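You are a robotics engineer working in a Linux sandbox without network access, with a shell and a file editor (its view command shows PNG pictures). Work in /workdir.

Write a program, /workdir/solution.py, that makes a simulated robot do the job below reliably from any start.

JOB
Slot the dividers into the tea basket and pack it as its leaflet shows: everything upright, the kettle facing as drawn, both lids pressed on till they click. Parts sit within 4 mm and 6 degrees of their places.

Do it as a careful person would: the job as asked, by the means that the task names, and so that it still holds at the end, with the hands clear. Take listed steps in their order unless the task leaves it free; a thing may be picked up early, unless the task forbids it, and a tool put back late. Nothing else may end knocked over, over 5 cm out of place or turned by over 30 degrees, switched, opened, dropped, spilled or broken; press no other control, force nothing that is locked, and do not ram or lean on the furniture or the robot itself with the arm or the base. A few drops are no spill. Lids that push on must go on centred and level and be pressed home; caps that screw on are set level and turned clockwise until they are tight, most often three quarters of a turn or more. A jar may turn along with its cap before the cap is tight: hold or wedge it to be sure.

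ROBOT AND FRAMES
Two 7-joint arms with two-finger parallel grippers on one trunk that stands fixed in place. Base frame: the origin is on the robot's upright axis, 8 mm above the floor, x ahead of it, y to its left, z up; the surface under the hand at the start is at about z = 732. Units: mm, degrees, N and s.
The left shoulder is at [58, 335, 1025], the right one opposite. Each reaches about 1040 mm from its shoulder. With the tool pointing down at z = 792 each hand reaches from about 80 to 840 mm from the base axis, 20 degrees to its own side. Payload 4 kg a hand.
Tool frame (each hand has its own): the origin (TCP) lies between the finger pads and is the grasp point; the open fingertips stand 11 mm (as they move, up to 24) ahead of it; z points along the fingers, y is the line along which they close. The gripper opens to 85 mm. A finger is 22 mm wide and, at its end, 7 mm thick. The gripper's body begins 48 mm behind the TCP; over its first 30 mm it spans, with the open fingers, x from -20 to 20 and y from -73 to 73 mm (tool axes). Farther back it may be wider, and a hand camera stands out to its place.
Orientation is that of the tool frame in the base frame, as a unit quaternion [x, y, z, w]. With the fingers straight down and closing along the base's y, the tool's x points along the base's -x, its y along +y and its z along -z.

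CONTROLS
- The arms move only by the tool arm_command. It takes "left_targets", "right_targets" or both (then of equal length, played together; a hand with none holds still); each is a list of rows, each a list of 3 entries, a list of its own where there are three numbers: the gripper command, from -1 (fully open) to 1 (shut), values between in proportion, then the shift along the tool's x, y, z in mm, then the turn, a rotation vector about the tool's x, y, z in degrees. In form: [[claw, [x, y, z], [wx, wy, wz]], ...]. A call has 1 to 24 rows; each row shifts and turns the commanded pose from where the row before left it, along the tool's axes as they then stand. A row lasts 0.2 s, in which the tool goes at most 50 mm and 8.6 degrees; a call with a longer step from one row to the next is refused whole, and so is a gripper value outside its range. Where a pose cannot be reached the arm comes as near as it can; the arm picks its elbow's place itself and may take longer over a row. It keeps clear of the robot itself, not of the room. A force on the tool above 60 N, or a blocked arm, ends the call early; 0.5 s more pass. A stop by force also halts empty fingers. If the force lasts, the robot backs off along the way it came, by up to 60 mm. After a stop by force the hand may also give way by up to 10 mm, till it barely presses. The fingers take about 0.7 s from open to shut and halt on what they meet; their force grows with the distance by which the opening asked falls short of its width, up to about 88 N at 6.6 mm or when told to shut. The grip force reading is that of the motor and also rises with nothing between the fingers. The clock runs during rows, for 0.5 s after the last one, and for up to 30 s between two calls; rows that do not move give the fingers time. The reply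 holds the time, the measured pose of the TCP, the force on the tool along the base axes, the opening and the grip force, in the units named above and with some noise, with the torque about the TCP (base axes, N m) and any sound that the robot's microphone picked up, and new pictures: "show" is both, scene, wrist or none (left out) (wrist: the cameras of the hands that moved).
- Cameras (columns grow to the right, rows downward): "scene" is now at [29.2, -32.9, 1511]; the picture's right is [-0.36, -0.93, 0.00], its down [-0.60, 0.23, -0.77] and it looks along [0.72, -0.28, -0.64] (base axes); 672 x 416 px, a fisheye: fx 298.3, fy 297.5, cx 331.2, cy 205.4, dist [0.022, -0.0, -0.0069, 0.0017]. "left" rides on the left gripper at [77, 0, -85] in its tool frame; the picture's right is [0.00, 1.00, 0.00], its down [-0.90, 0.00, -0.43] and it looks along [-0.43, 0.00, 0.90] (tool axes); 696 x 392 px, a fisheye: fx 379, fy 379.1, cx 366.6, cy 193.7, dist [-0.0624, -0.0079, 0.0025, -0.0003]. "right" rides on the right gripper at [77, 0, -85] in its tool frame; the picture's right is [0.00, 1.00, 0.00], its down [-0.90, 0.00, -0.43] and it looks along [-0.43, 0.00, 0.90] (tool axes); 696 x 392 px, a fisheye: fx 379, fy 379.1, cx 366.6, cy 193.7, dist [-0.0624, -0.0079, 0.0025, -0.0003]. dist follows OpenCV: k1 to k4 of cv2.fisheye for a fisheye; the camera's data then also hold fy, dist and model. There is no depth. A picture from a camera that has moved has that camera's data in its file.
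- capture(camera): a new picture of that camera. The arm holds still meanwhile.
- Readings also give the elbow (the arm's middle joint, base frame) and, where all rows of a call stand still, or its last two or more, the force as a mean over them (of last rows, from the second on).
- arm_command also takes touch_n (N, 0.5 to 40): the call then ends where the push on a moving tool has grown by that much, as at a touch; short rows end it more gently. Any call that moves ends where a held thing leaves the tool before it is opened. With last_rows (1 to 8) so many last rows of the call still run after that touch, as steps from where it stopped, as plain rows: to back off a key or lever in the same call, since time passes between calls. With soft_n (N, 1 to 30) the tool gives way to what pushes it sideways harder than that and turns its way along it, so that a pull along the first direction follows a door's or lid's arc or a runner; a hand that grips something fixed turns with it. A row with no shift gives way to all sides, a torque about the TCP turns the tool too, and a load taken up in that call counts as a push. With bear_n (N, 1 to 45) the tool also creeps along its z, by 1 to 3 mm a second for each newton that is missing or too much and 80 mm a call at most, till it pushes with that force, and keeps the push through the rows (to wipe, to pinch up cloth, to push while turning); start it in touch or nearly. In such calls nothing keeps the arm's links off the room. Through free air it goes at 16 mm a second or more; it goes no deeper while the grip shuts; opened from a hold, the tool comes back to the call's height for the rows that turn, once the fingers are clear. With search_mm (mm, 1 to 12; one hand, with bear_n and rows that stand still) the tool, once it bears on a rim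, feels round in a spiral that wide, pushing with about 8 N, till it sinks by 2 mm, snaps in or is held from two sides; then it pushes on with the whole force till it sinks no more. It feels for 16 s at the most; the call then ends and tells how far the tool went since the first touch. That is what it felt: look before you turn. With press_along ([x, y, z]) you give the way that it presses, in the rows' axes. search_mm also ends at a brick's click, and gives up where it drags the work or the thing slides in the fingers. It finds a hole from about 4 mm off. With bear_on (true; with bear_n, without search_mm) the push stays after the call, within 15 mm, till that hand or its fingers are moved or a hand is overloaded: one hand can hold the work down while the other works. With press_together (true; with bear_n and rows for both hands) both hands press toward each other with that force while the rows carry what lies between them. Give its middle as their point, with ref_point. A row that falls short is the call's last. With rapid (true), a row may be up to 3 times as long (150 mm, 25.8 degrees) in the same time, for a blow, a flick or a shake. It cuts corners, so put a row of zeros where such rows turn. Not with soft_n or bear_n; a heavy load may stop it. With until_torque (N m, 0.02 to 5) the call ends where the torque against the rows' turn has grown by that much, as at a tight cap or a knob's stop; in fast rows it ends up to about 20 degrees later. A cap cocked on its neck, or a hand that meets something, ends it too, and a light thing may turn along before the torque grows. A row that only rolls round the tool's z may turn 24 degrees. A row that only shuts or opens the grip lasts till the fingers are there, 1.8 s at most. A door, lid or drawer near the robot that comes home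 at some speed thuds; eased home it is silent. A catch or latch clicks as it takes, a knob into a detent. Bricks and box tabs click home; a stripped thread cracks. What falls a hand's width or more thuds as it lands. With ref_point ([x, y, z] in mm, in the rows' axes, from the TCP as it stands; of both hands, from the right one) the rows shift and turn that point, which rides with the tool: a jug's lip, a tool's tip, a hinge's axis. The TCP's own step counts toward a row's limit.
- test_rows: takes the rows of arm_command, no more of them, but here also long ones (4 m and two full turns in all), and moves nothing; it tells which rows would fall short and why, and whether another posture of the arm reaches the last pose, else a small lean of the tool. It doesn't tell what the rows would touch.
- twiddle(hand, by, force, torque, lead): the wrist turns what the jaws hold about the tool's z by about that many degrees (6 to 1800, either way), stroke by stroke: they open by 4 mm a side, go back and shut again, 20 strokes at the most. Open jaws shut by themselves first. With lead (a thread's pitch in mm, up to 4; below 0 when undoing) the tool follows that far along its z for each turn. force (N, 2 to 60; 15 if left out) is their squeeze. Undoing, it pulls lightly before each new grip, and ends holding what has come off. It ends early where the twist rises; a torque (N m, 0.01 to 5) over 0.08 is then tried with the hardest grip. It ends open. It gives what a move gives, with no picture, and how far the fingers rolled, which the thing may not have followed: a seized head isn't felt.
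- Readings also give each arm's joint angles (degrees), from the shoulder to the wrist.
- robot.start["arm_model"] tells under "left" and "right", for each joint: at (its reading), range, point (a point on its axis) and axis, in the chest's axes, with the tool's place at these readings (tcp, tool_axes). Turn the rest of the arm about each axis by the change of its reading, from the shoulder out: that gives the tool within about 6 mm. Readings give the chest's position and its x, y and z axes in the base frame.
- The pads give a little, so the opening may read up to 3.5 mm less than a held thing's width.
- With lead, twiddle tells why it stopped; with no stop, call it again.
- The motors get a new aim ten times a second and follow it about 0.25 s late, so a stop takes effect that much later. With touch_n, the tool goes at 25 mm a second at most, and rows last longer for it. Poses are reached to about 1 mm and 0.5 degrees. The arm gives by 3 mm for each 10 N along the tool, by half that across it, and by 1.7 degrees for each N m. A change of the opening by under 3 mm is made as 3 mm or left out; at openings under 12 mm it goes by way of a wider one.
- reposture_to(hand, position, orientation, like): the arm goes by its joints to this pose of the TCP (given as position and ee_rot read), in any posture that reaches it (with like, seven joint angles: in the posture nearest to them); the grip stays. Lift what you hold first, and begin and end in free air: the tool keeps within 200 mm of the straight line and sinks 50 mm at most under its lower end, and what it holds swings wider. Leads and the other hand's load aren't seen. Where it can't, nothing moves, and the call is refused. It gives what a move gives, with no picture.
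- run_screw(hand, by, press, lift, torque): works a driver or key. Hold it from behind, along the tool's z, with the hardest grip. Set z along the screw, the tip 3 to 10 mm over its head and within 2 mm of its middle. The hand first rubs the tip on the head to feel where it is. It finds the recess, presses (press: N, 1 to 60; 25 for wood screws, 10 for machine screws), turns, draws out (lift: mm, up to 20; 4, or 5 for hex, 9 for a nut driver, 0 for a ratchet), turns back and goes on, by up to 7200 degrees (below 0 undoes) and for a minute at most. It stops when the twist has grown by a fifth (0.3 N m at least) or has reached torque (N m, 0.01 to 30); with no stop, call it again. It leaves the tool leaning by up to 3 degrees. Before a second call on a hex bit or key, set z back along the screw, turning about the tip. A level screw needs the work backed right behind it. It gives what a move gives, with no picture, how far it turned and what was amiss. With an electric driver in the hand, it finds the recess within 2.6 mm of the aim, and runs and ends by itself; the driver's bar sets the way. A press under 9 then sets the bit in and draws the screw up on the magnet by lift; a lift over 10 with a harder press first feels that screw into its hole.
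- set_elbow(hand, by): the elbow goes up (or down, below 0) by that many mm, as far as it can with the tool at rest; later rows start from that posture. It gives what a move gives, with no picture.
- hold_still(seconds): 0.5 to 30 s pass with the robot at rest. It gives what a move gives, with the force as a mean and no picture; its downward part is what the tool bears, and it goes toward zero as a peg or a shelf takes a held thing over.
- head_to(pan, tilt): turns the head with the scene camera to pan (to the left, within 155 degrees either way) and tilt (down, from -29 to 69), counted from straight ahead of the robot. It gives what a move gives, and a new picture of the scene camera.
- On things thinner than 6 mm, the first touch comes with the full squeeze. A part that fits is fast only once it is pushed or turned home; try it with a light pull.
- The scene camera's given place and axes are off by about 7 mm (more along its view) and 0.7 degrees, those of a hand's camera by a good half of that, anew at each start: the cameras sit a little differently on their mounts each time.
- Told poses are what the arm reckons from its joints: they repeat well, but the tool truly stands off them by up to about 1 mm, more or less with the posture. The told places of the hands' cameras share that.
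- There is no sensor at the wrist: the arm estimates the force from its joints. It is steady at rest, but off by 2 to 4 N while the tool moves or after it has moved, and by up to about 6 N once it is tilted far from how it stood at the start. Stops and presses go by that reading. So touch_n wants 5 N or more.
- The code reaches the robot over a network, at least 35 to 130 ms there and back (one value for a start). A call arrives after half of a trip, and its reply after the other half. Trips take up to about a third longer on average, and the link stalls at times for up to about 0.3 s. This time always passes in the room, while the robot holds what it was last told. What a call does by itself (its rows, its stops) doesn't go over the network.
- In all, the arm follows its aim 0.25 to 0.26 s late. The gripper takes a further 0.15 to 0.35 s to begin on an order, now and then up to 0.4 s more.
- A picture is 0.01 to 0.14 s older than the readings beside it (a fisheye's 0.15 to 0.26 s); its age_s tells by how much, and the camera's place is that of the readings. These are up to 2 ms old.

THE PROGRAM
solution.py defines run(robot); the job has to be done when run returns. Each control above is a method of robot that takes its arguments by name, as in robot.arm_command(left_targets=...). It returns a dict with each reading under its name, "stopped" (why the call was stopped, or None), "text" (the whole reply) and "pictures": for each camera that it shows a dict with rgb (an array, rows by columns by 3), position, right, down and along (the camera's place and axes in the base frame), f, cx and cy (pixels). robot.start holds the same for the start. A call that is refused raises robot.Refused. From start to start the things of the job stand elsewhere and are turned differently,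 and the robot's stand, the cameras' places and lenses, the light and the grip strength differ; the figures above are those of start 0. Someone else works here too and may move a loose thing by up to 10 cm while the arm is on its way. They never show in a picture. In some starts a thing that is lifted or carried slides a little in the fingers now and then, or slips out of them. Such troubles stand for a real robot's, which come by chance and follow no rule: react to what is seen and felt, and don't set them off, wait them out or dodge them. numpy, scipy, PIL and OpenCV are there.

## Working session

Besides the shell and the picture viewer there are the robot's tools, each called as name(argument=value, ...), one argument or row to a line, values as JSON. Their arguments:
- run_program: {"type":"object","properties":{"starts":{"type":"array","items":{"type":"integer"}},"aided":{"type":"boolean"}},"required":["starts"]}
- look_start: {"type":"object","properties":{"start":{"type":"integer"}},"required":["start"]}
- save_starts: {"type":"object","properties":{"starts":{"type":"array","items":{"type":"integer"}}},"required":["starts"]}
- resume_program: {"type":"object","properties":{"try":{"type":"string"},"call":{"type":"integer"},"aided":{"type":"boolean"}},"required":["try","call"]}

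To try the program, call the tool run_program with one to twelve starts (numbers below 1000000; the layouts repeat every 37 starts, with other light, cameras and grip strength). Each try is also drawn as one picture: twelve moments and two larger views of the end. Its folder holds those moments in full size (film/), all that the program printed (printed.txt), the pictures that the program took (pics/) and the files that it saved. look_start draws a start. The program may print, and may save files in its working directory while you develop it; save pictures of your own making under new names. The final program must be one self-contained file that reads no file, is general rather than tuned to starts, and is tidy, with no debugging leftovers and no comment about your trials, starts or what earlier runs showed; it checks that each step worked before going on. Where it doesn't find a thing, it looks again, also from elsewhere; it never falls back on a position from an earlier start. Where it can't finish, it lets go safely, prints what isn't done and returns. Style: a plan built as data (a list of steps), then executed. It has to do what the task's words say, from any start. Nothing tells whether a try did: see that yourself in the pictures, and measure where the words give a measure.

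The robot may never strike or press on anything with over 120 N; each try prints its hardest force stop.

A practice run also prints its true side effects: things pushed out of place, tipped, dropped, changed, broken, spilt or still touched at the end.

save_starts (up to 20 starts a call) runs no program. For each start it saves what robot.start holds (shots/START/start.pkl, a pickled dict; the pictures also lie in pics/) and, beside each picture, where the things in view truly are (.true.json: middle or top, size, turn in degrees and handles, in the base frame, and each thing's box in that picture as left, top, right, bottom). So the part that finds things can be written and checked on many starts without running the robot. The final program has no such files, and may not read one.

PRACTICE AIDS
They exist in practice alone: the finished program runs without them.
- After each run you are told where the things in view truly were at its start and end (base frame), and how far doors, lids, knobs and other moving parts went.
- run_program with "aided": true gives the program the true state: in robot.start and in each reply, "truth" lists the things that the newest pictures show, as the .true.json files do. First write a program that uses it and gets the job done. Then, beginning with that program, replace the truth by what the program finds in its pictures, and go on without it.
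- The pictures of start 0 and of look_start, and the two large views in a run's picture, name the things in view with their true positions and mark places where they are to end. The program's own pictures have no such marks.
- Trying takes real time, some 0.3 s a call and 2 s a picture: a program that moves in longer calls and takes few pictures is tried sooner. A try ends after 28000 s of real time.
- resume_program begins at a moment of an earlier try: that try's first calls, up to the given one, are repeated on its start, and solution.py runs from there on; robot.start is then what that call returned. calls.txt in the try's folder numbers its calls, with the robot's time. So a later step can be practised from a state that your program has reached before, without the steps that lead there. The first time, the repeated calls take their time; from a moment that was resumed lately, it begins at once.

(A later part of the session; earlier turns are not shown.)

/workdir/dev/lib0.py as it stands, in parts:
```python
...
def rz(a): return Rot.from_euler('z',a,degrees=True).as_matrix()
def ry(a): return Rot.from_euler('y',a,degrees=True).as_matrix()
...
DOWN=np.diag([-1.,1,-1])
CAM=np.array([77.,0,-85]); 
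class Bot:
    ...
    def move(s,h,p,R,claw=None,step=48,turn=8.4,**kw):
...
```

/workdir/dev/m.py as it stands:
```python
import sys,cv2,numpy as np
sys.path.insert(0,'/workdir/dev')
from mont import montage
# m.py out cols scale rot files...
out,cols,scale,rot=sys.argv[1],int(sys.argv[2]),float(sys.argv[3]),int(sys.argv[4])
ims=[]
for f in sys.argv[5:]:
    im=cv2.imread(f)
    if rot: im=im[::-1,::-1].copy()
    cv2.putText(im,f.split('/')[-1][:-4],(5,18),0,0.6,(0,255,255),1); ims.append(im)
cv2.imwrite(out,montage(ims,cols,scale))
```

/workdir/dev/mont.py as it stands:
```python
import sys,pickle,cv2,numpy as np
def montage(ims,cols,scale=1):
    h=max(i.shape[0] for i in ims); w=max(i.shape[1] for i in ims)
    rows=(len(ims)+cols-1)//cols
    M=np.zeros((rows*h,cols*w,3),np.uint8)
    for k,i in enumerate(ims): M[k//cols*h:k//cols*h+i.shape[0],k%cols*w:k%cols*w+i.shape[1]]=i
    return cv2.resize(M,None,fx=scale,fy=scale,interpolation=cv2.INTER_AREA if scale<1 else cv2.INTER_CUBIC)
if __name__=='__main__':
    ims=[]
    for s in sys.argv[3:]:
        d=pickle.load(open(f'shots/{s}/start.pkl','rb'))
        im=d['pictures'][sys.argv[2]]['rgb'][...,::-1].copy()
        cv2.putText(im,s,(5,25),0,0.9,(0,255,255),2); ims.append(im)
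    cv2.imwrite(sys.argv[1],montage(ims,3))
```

View /workdir/v/a.png

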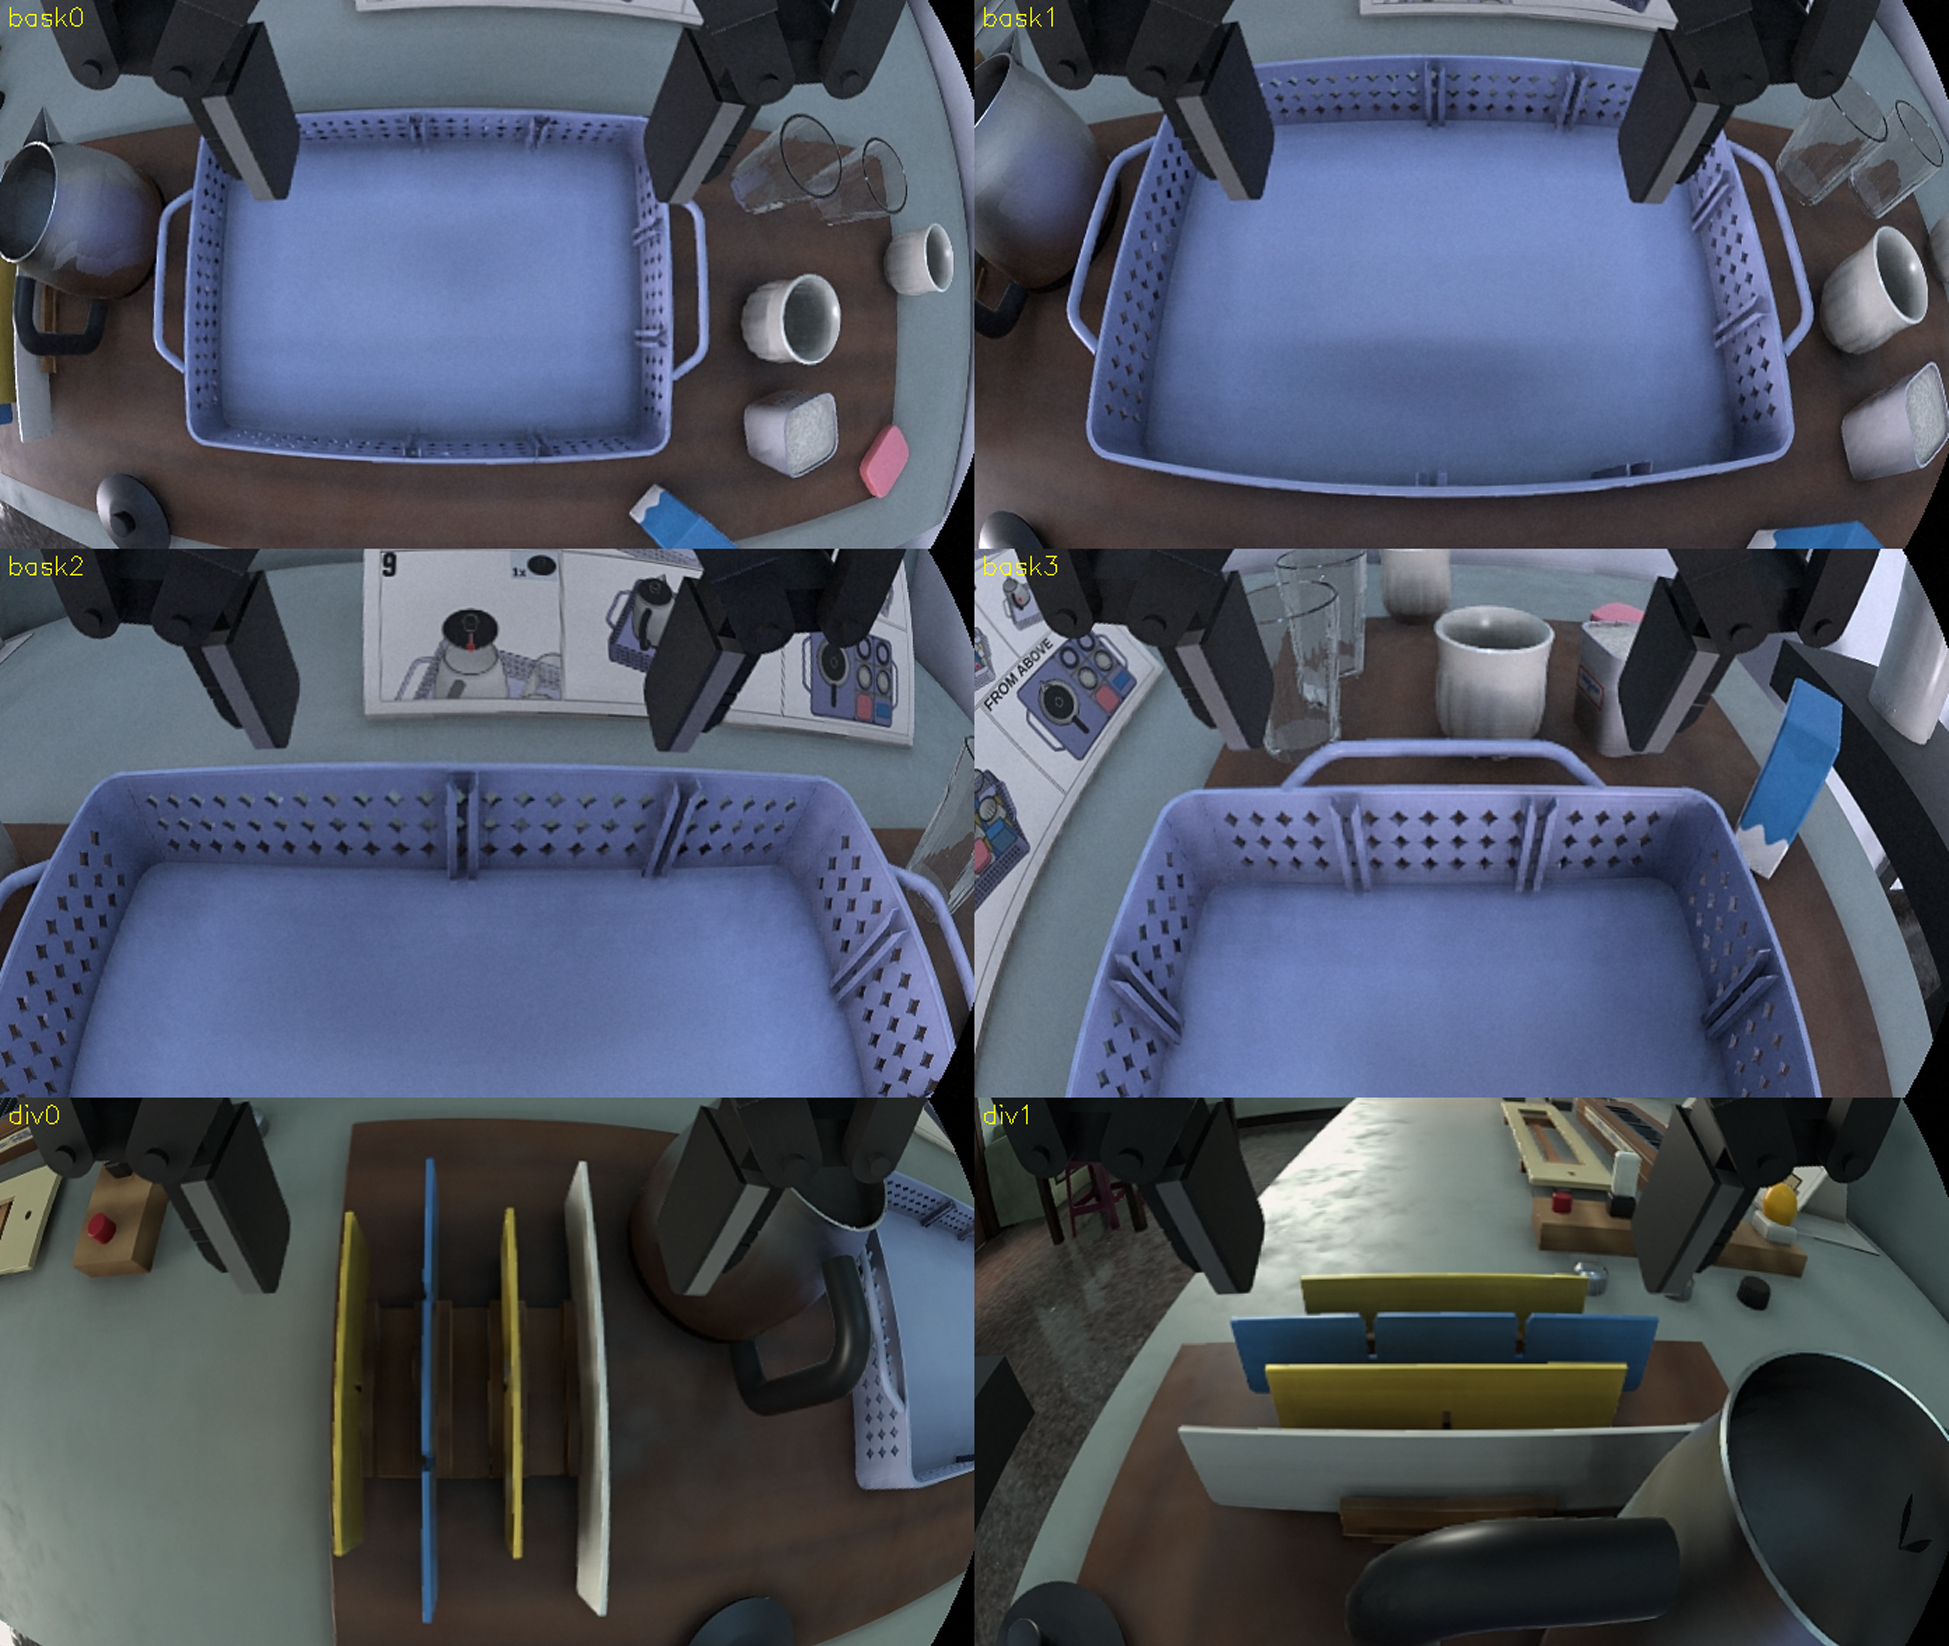

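View /workdir/v/b.png

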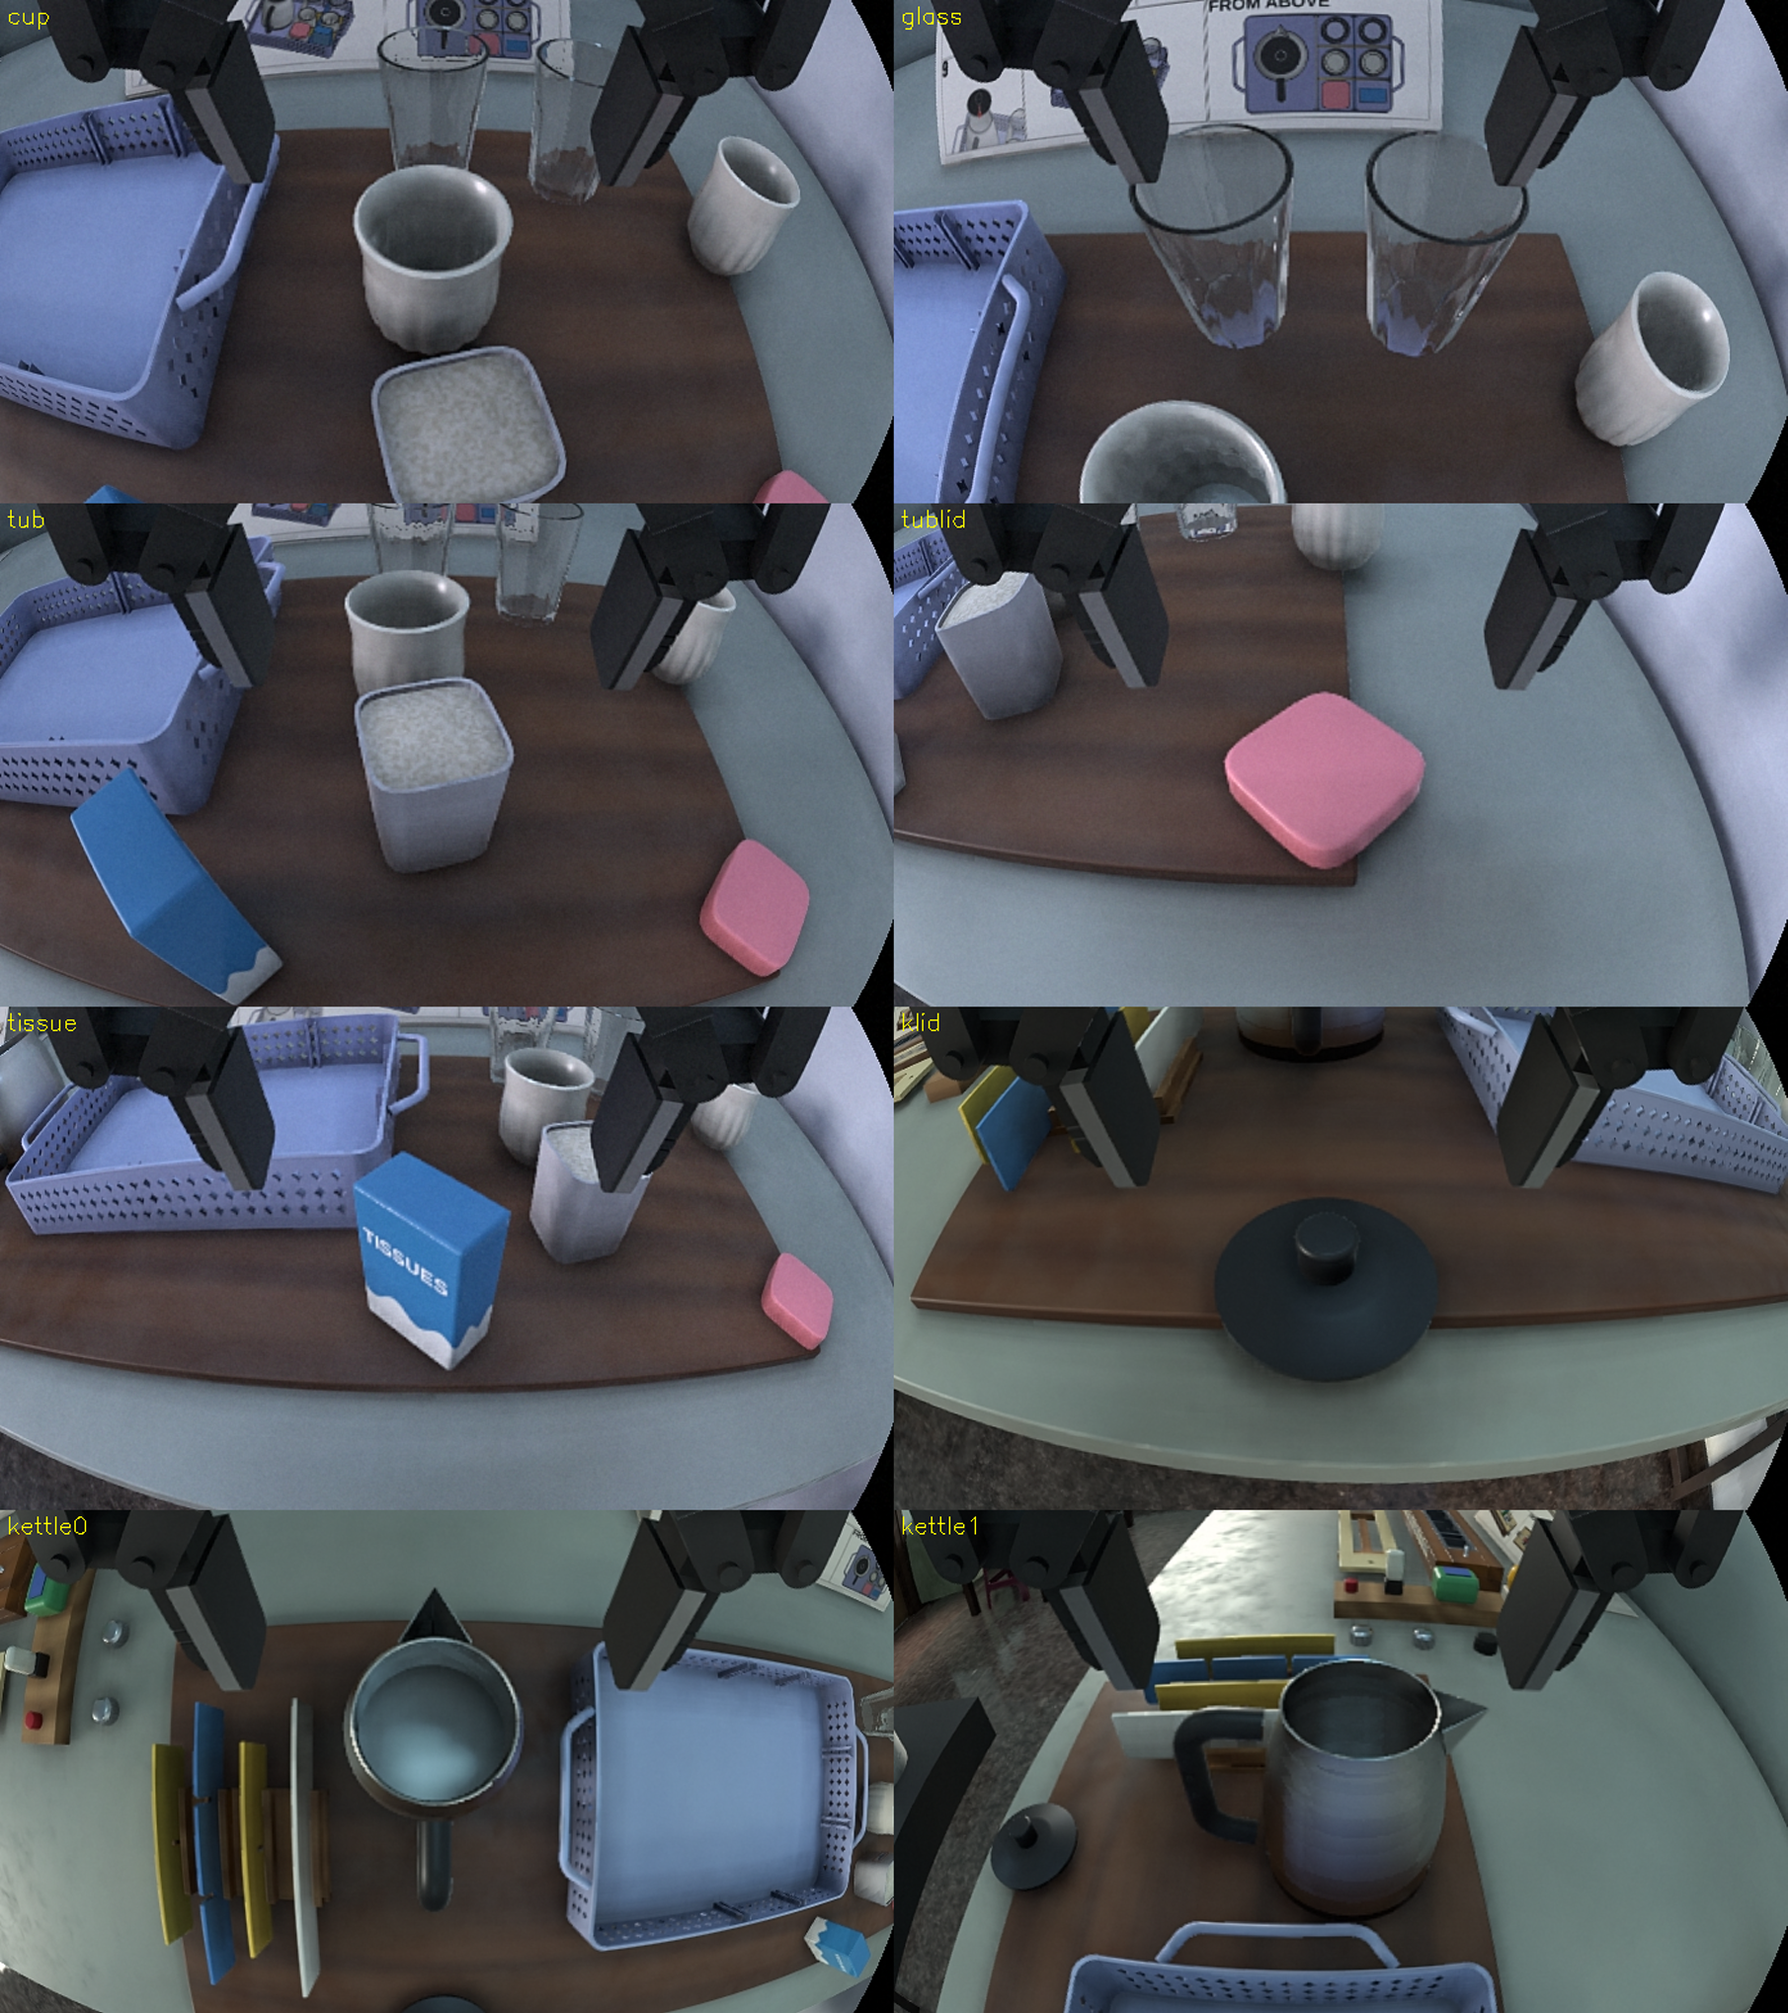

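View /workdir/runs/004_start7/film.png

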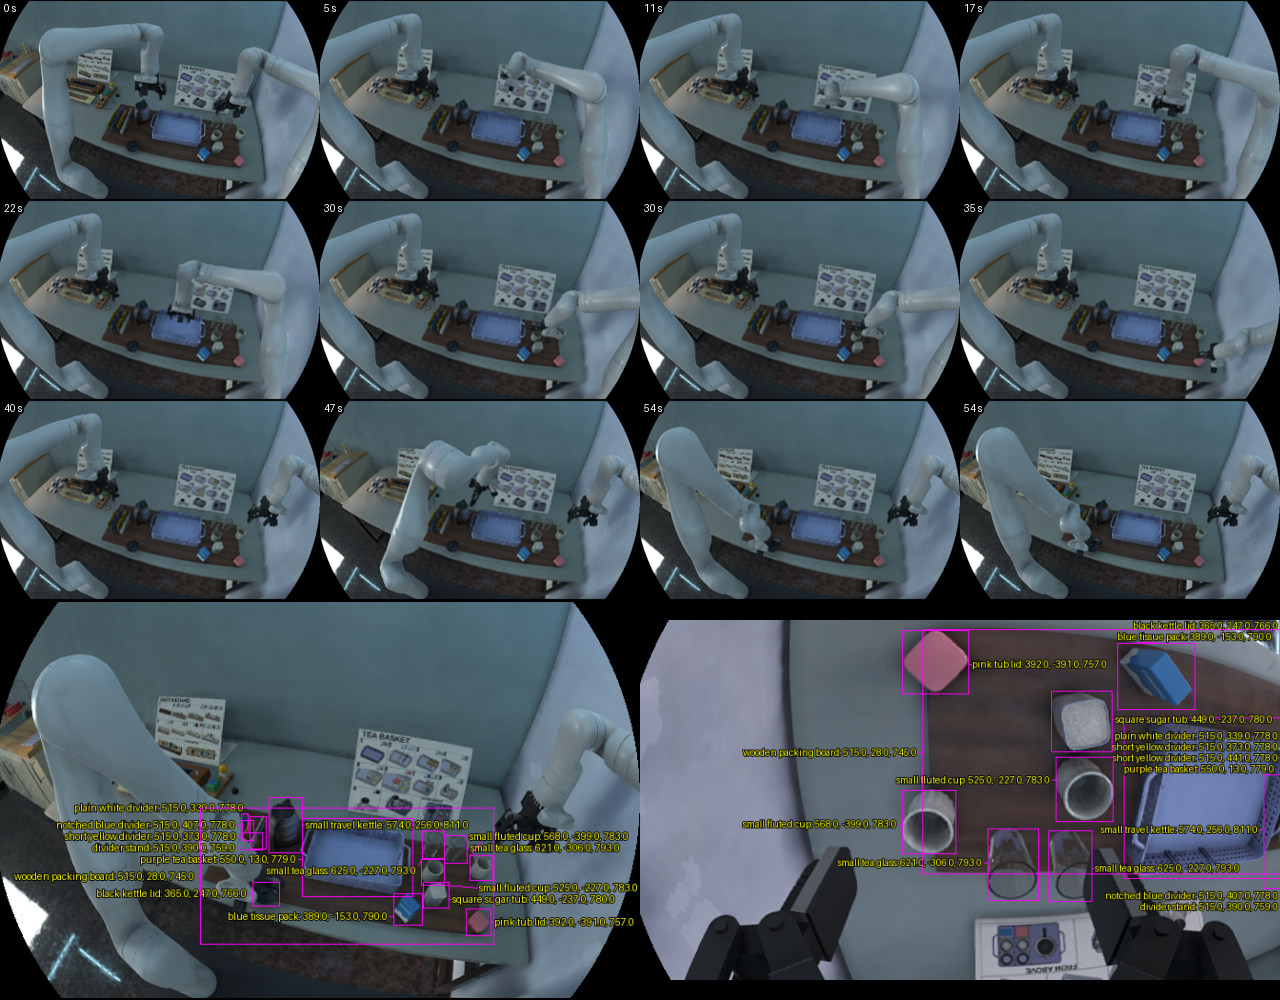

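```bash
cd /workdir
python3 dev/mont.py v/a.png right 3 5 8 10 15 23 30 31 33
```

```text
(no output)
```

View /workdir/v/a.png

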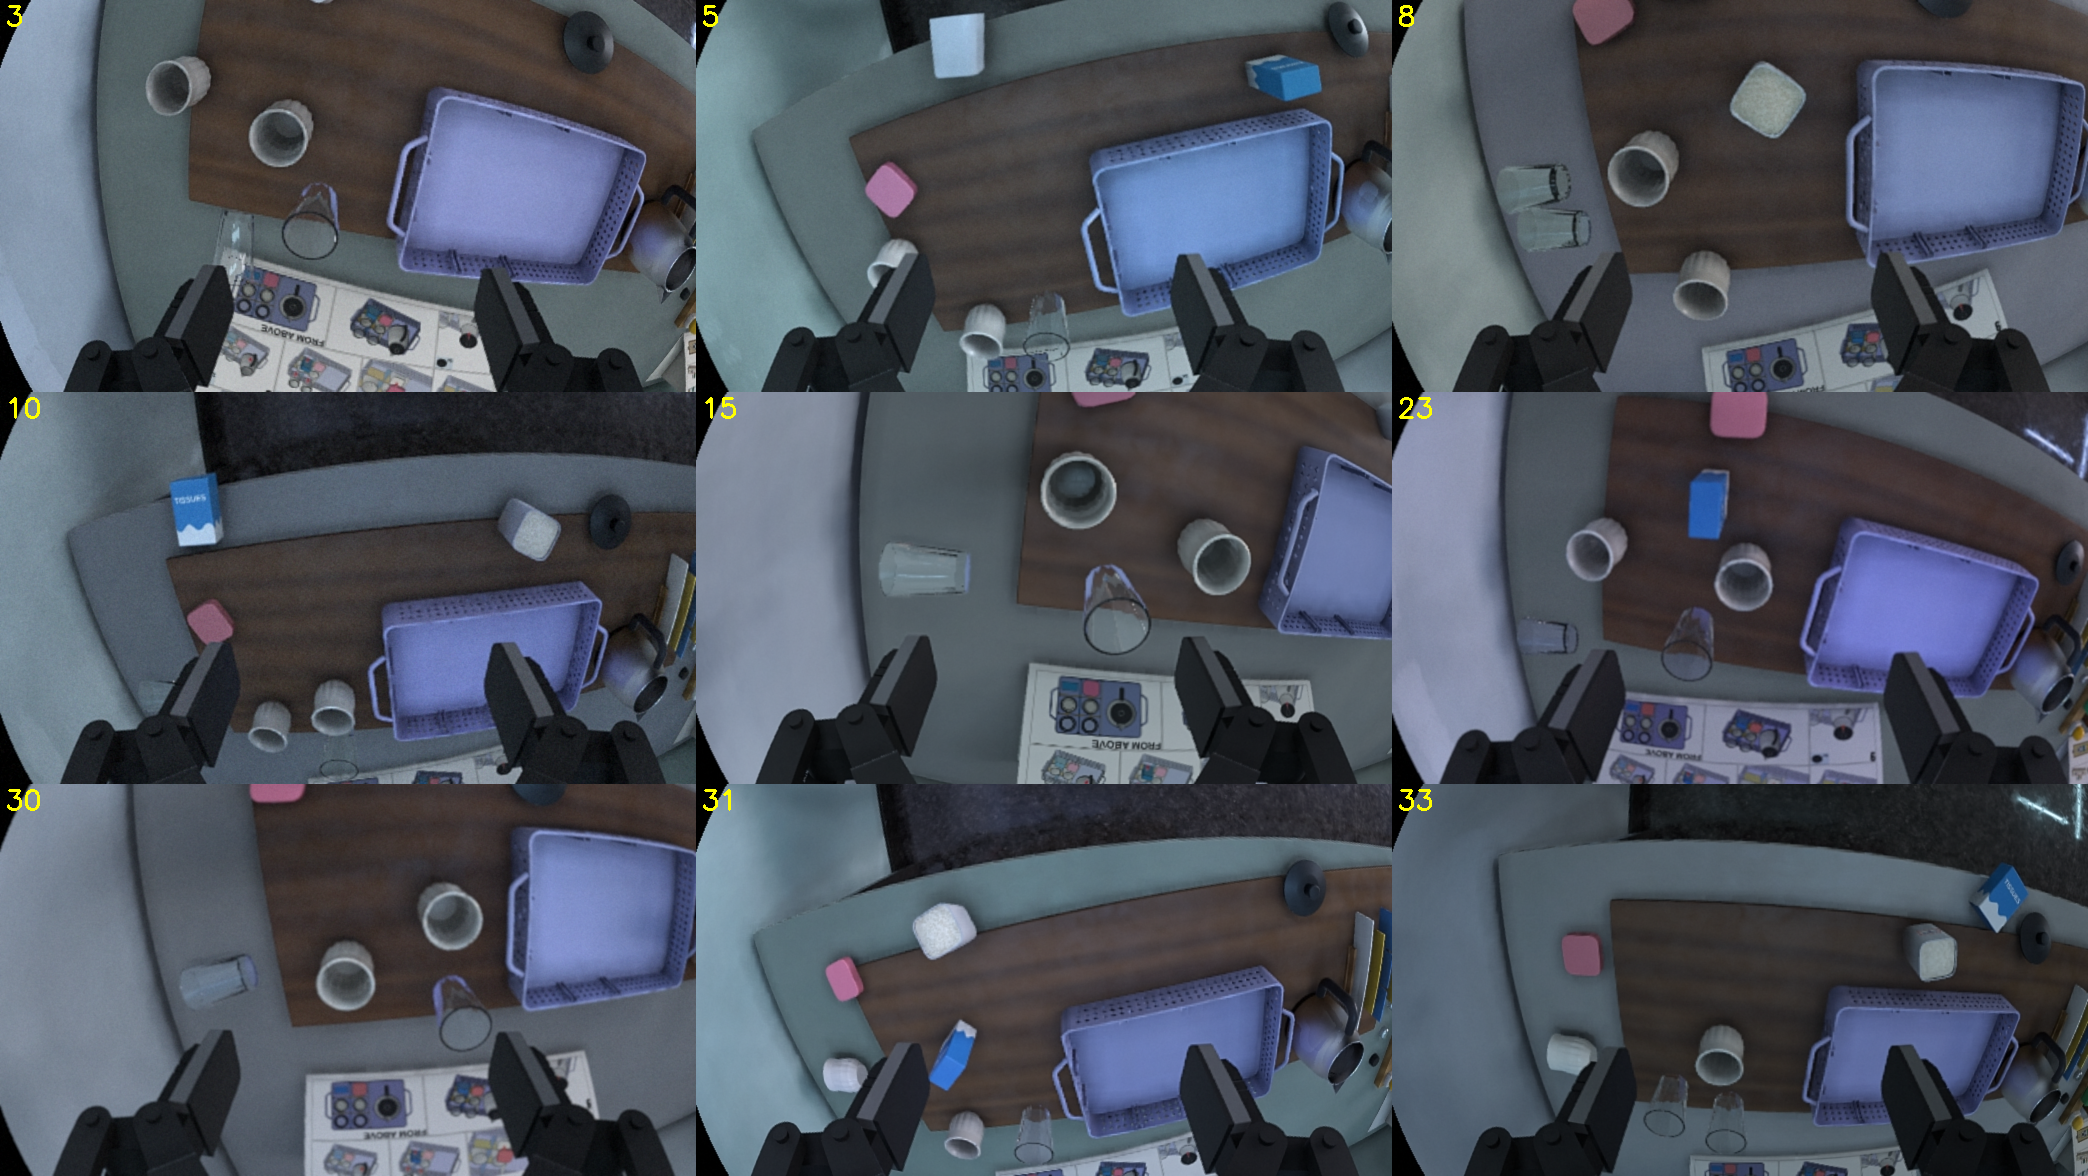

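```bash
cd /workdir; cat dev/lib0.py > solution.py; cat >> solution.py <<'E'
import time
def run(robot):
    b=Bot(robot); t0=time.time()
    T=robot.start['truth']
    k=[t for t in T if 'packing board' in t['name']]
    if k: k=k[0]; O=np.array(k['centre'])+[0,0,5]; A=k['yaw']
    else:
        k=[t for t in T if t['name'].endswith('basket')][0]; A=k['yaw']; O=np.array(k['centre'])-rz(A)@[15,35,28]
    B=lambda u,v,z: O+rz(A)@np.array([u,v,z])
    def rest(h):
        b.last=robot.arm_command(**{h+'_targets':[[b.claw[h],[0,0,0],[0,0,0]]]})
    def view(h,u,v,z,yaw,pitch,name):
        R=rz(A+90+yaw)@ry(-(pitch-25.46))@DOWN
        b.move(h,B(u,v,z)-R@CAM,R); rest(h)
        r=robot.capture(camera=h); b.log.append((name,h,dict(r)))
    b.move('left',[350,430,1080],DOWN); b.move('right',[350,-430,1080],DOWN)
    r=robot.head_to(pan=0,tilt=55); b.log.append(('scene','scene',dict(r)))
    view('right',430,-260,330,0,20,'s0')
    view('right',430,-70,330,0,25,'s1')
    view('right',230,-70,330,0,25,'s2')
    view('right',200,-260,330,0,20,'s3')
    view('right',15,-70,300,0,22,'c0')
    view('right',200,35,260,70,35,'c1') 
    view('right',-40,-100,230,-45,30,'c2')
    view('right',15,-170,200,0,50,'c3')
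    b.move('right',[350,-430,1080],DOWN)
    view('left',-350,-100,330,0,22,'s4')
    view('left',-280,-260,330,0,20,'s5')
    view('left',-50,-260,330,0,20,'s6')
    view('left',15,-70,300,0,22,'c4')
    view('left',-170,35,280,-80,35,'c5')
    view('left',15,-170,220,0,50,'c6')
    pickle.dump((T,b.log),open('log.pkl','wb'))
    print(time.time()-t0)
E
```

```text
(no output)
```

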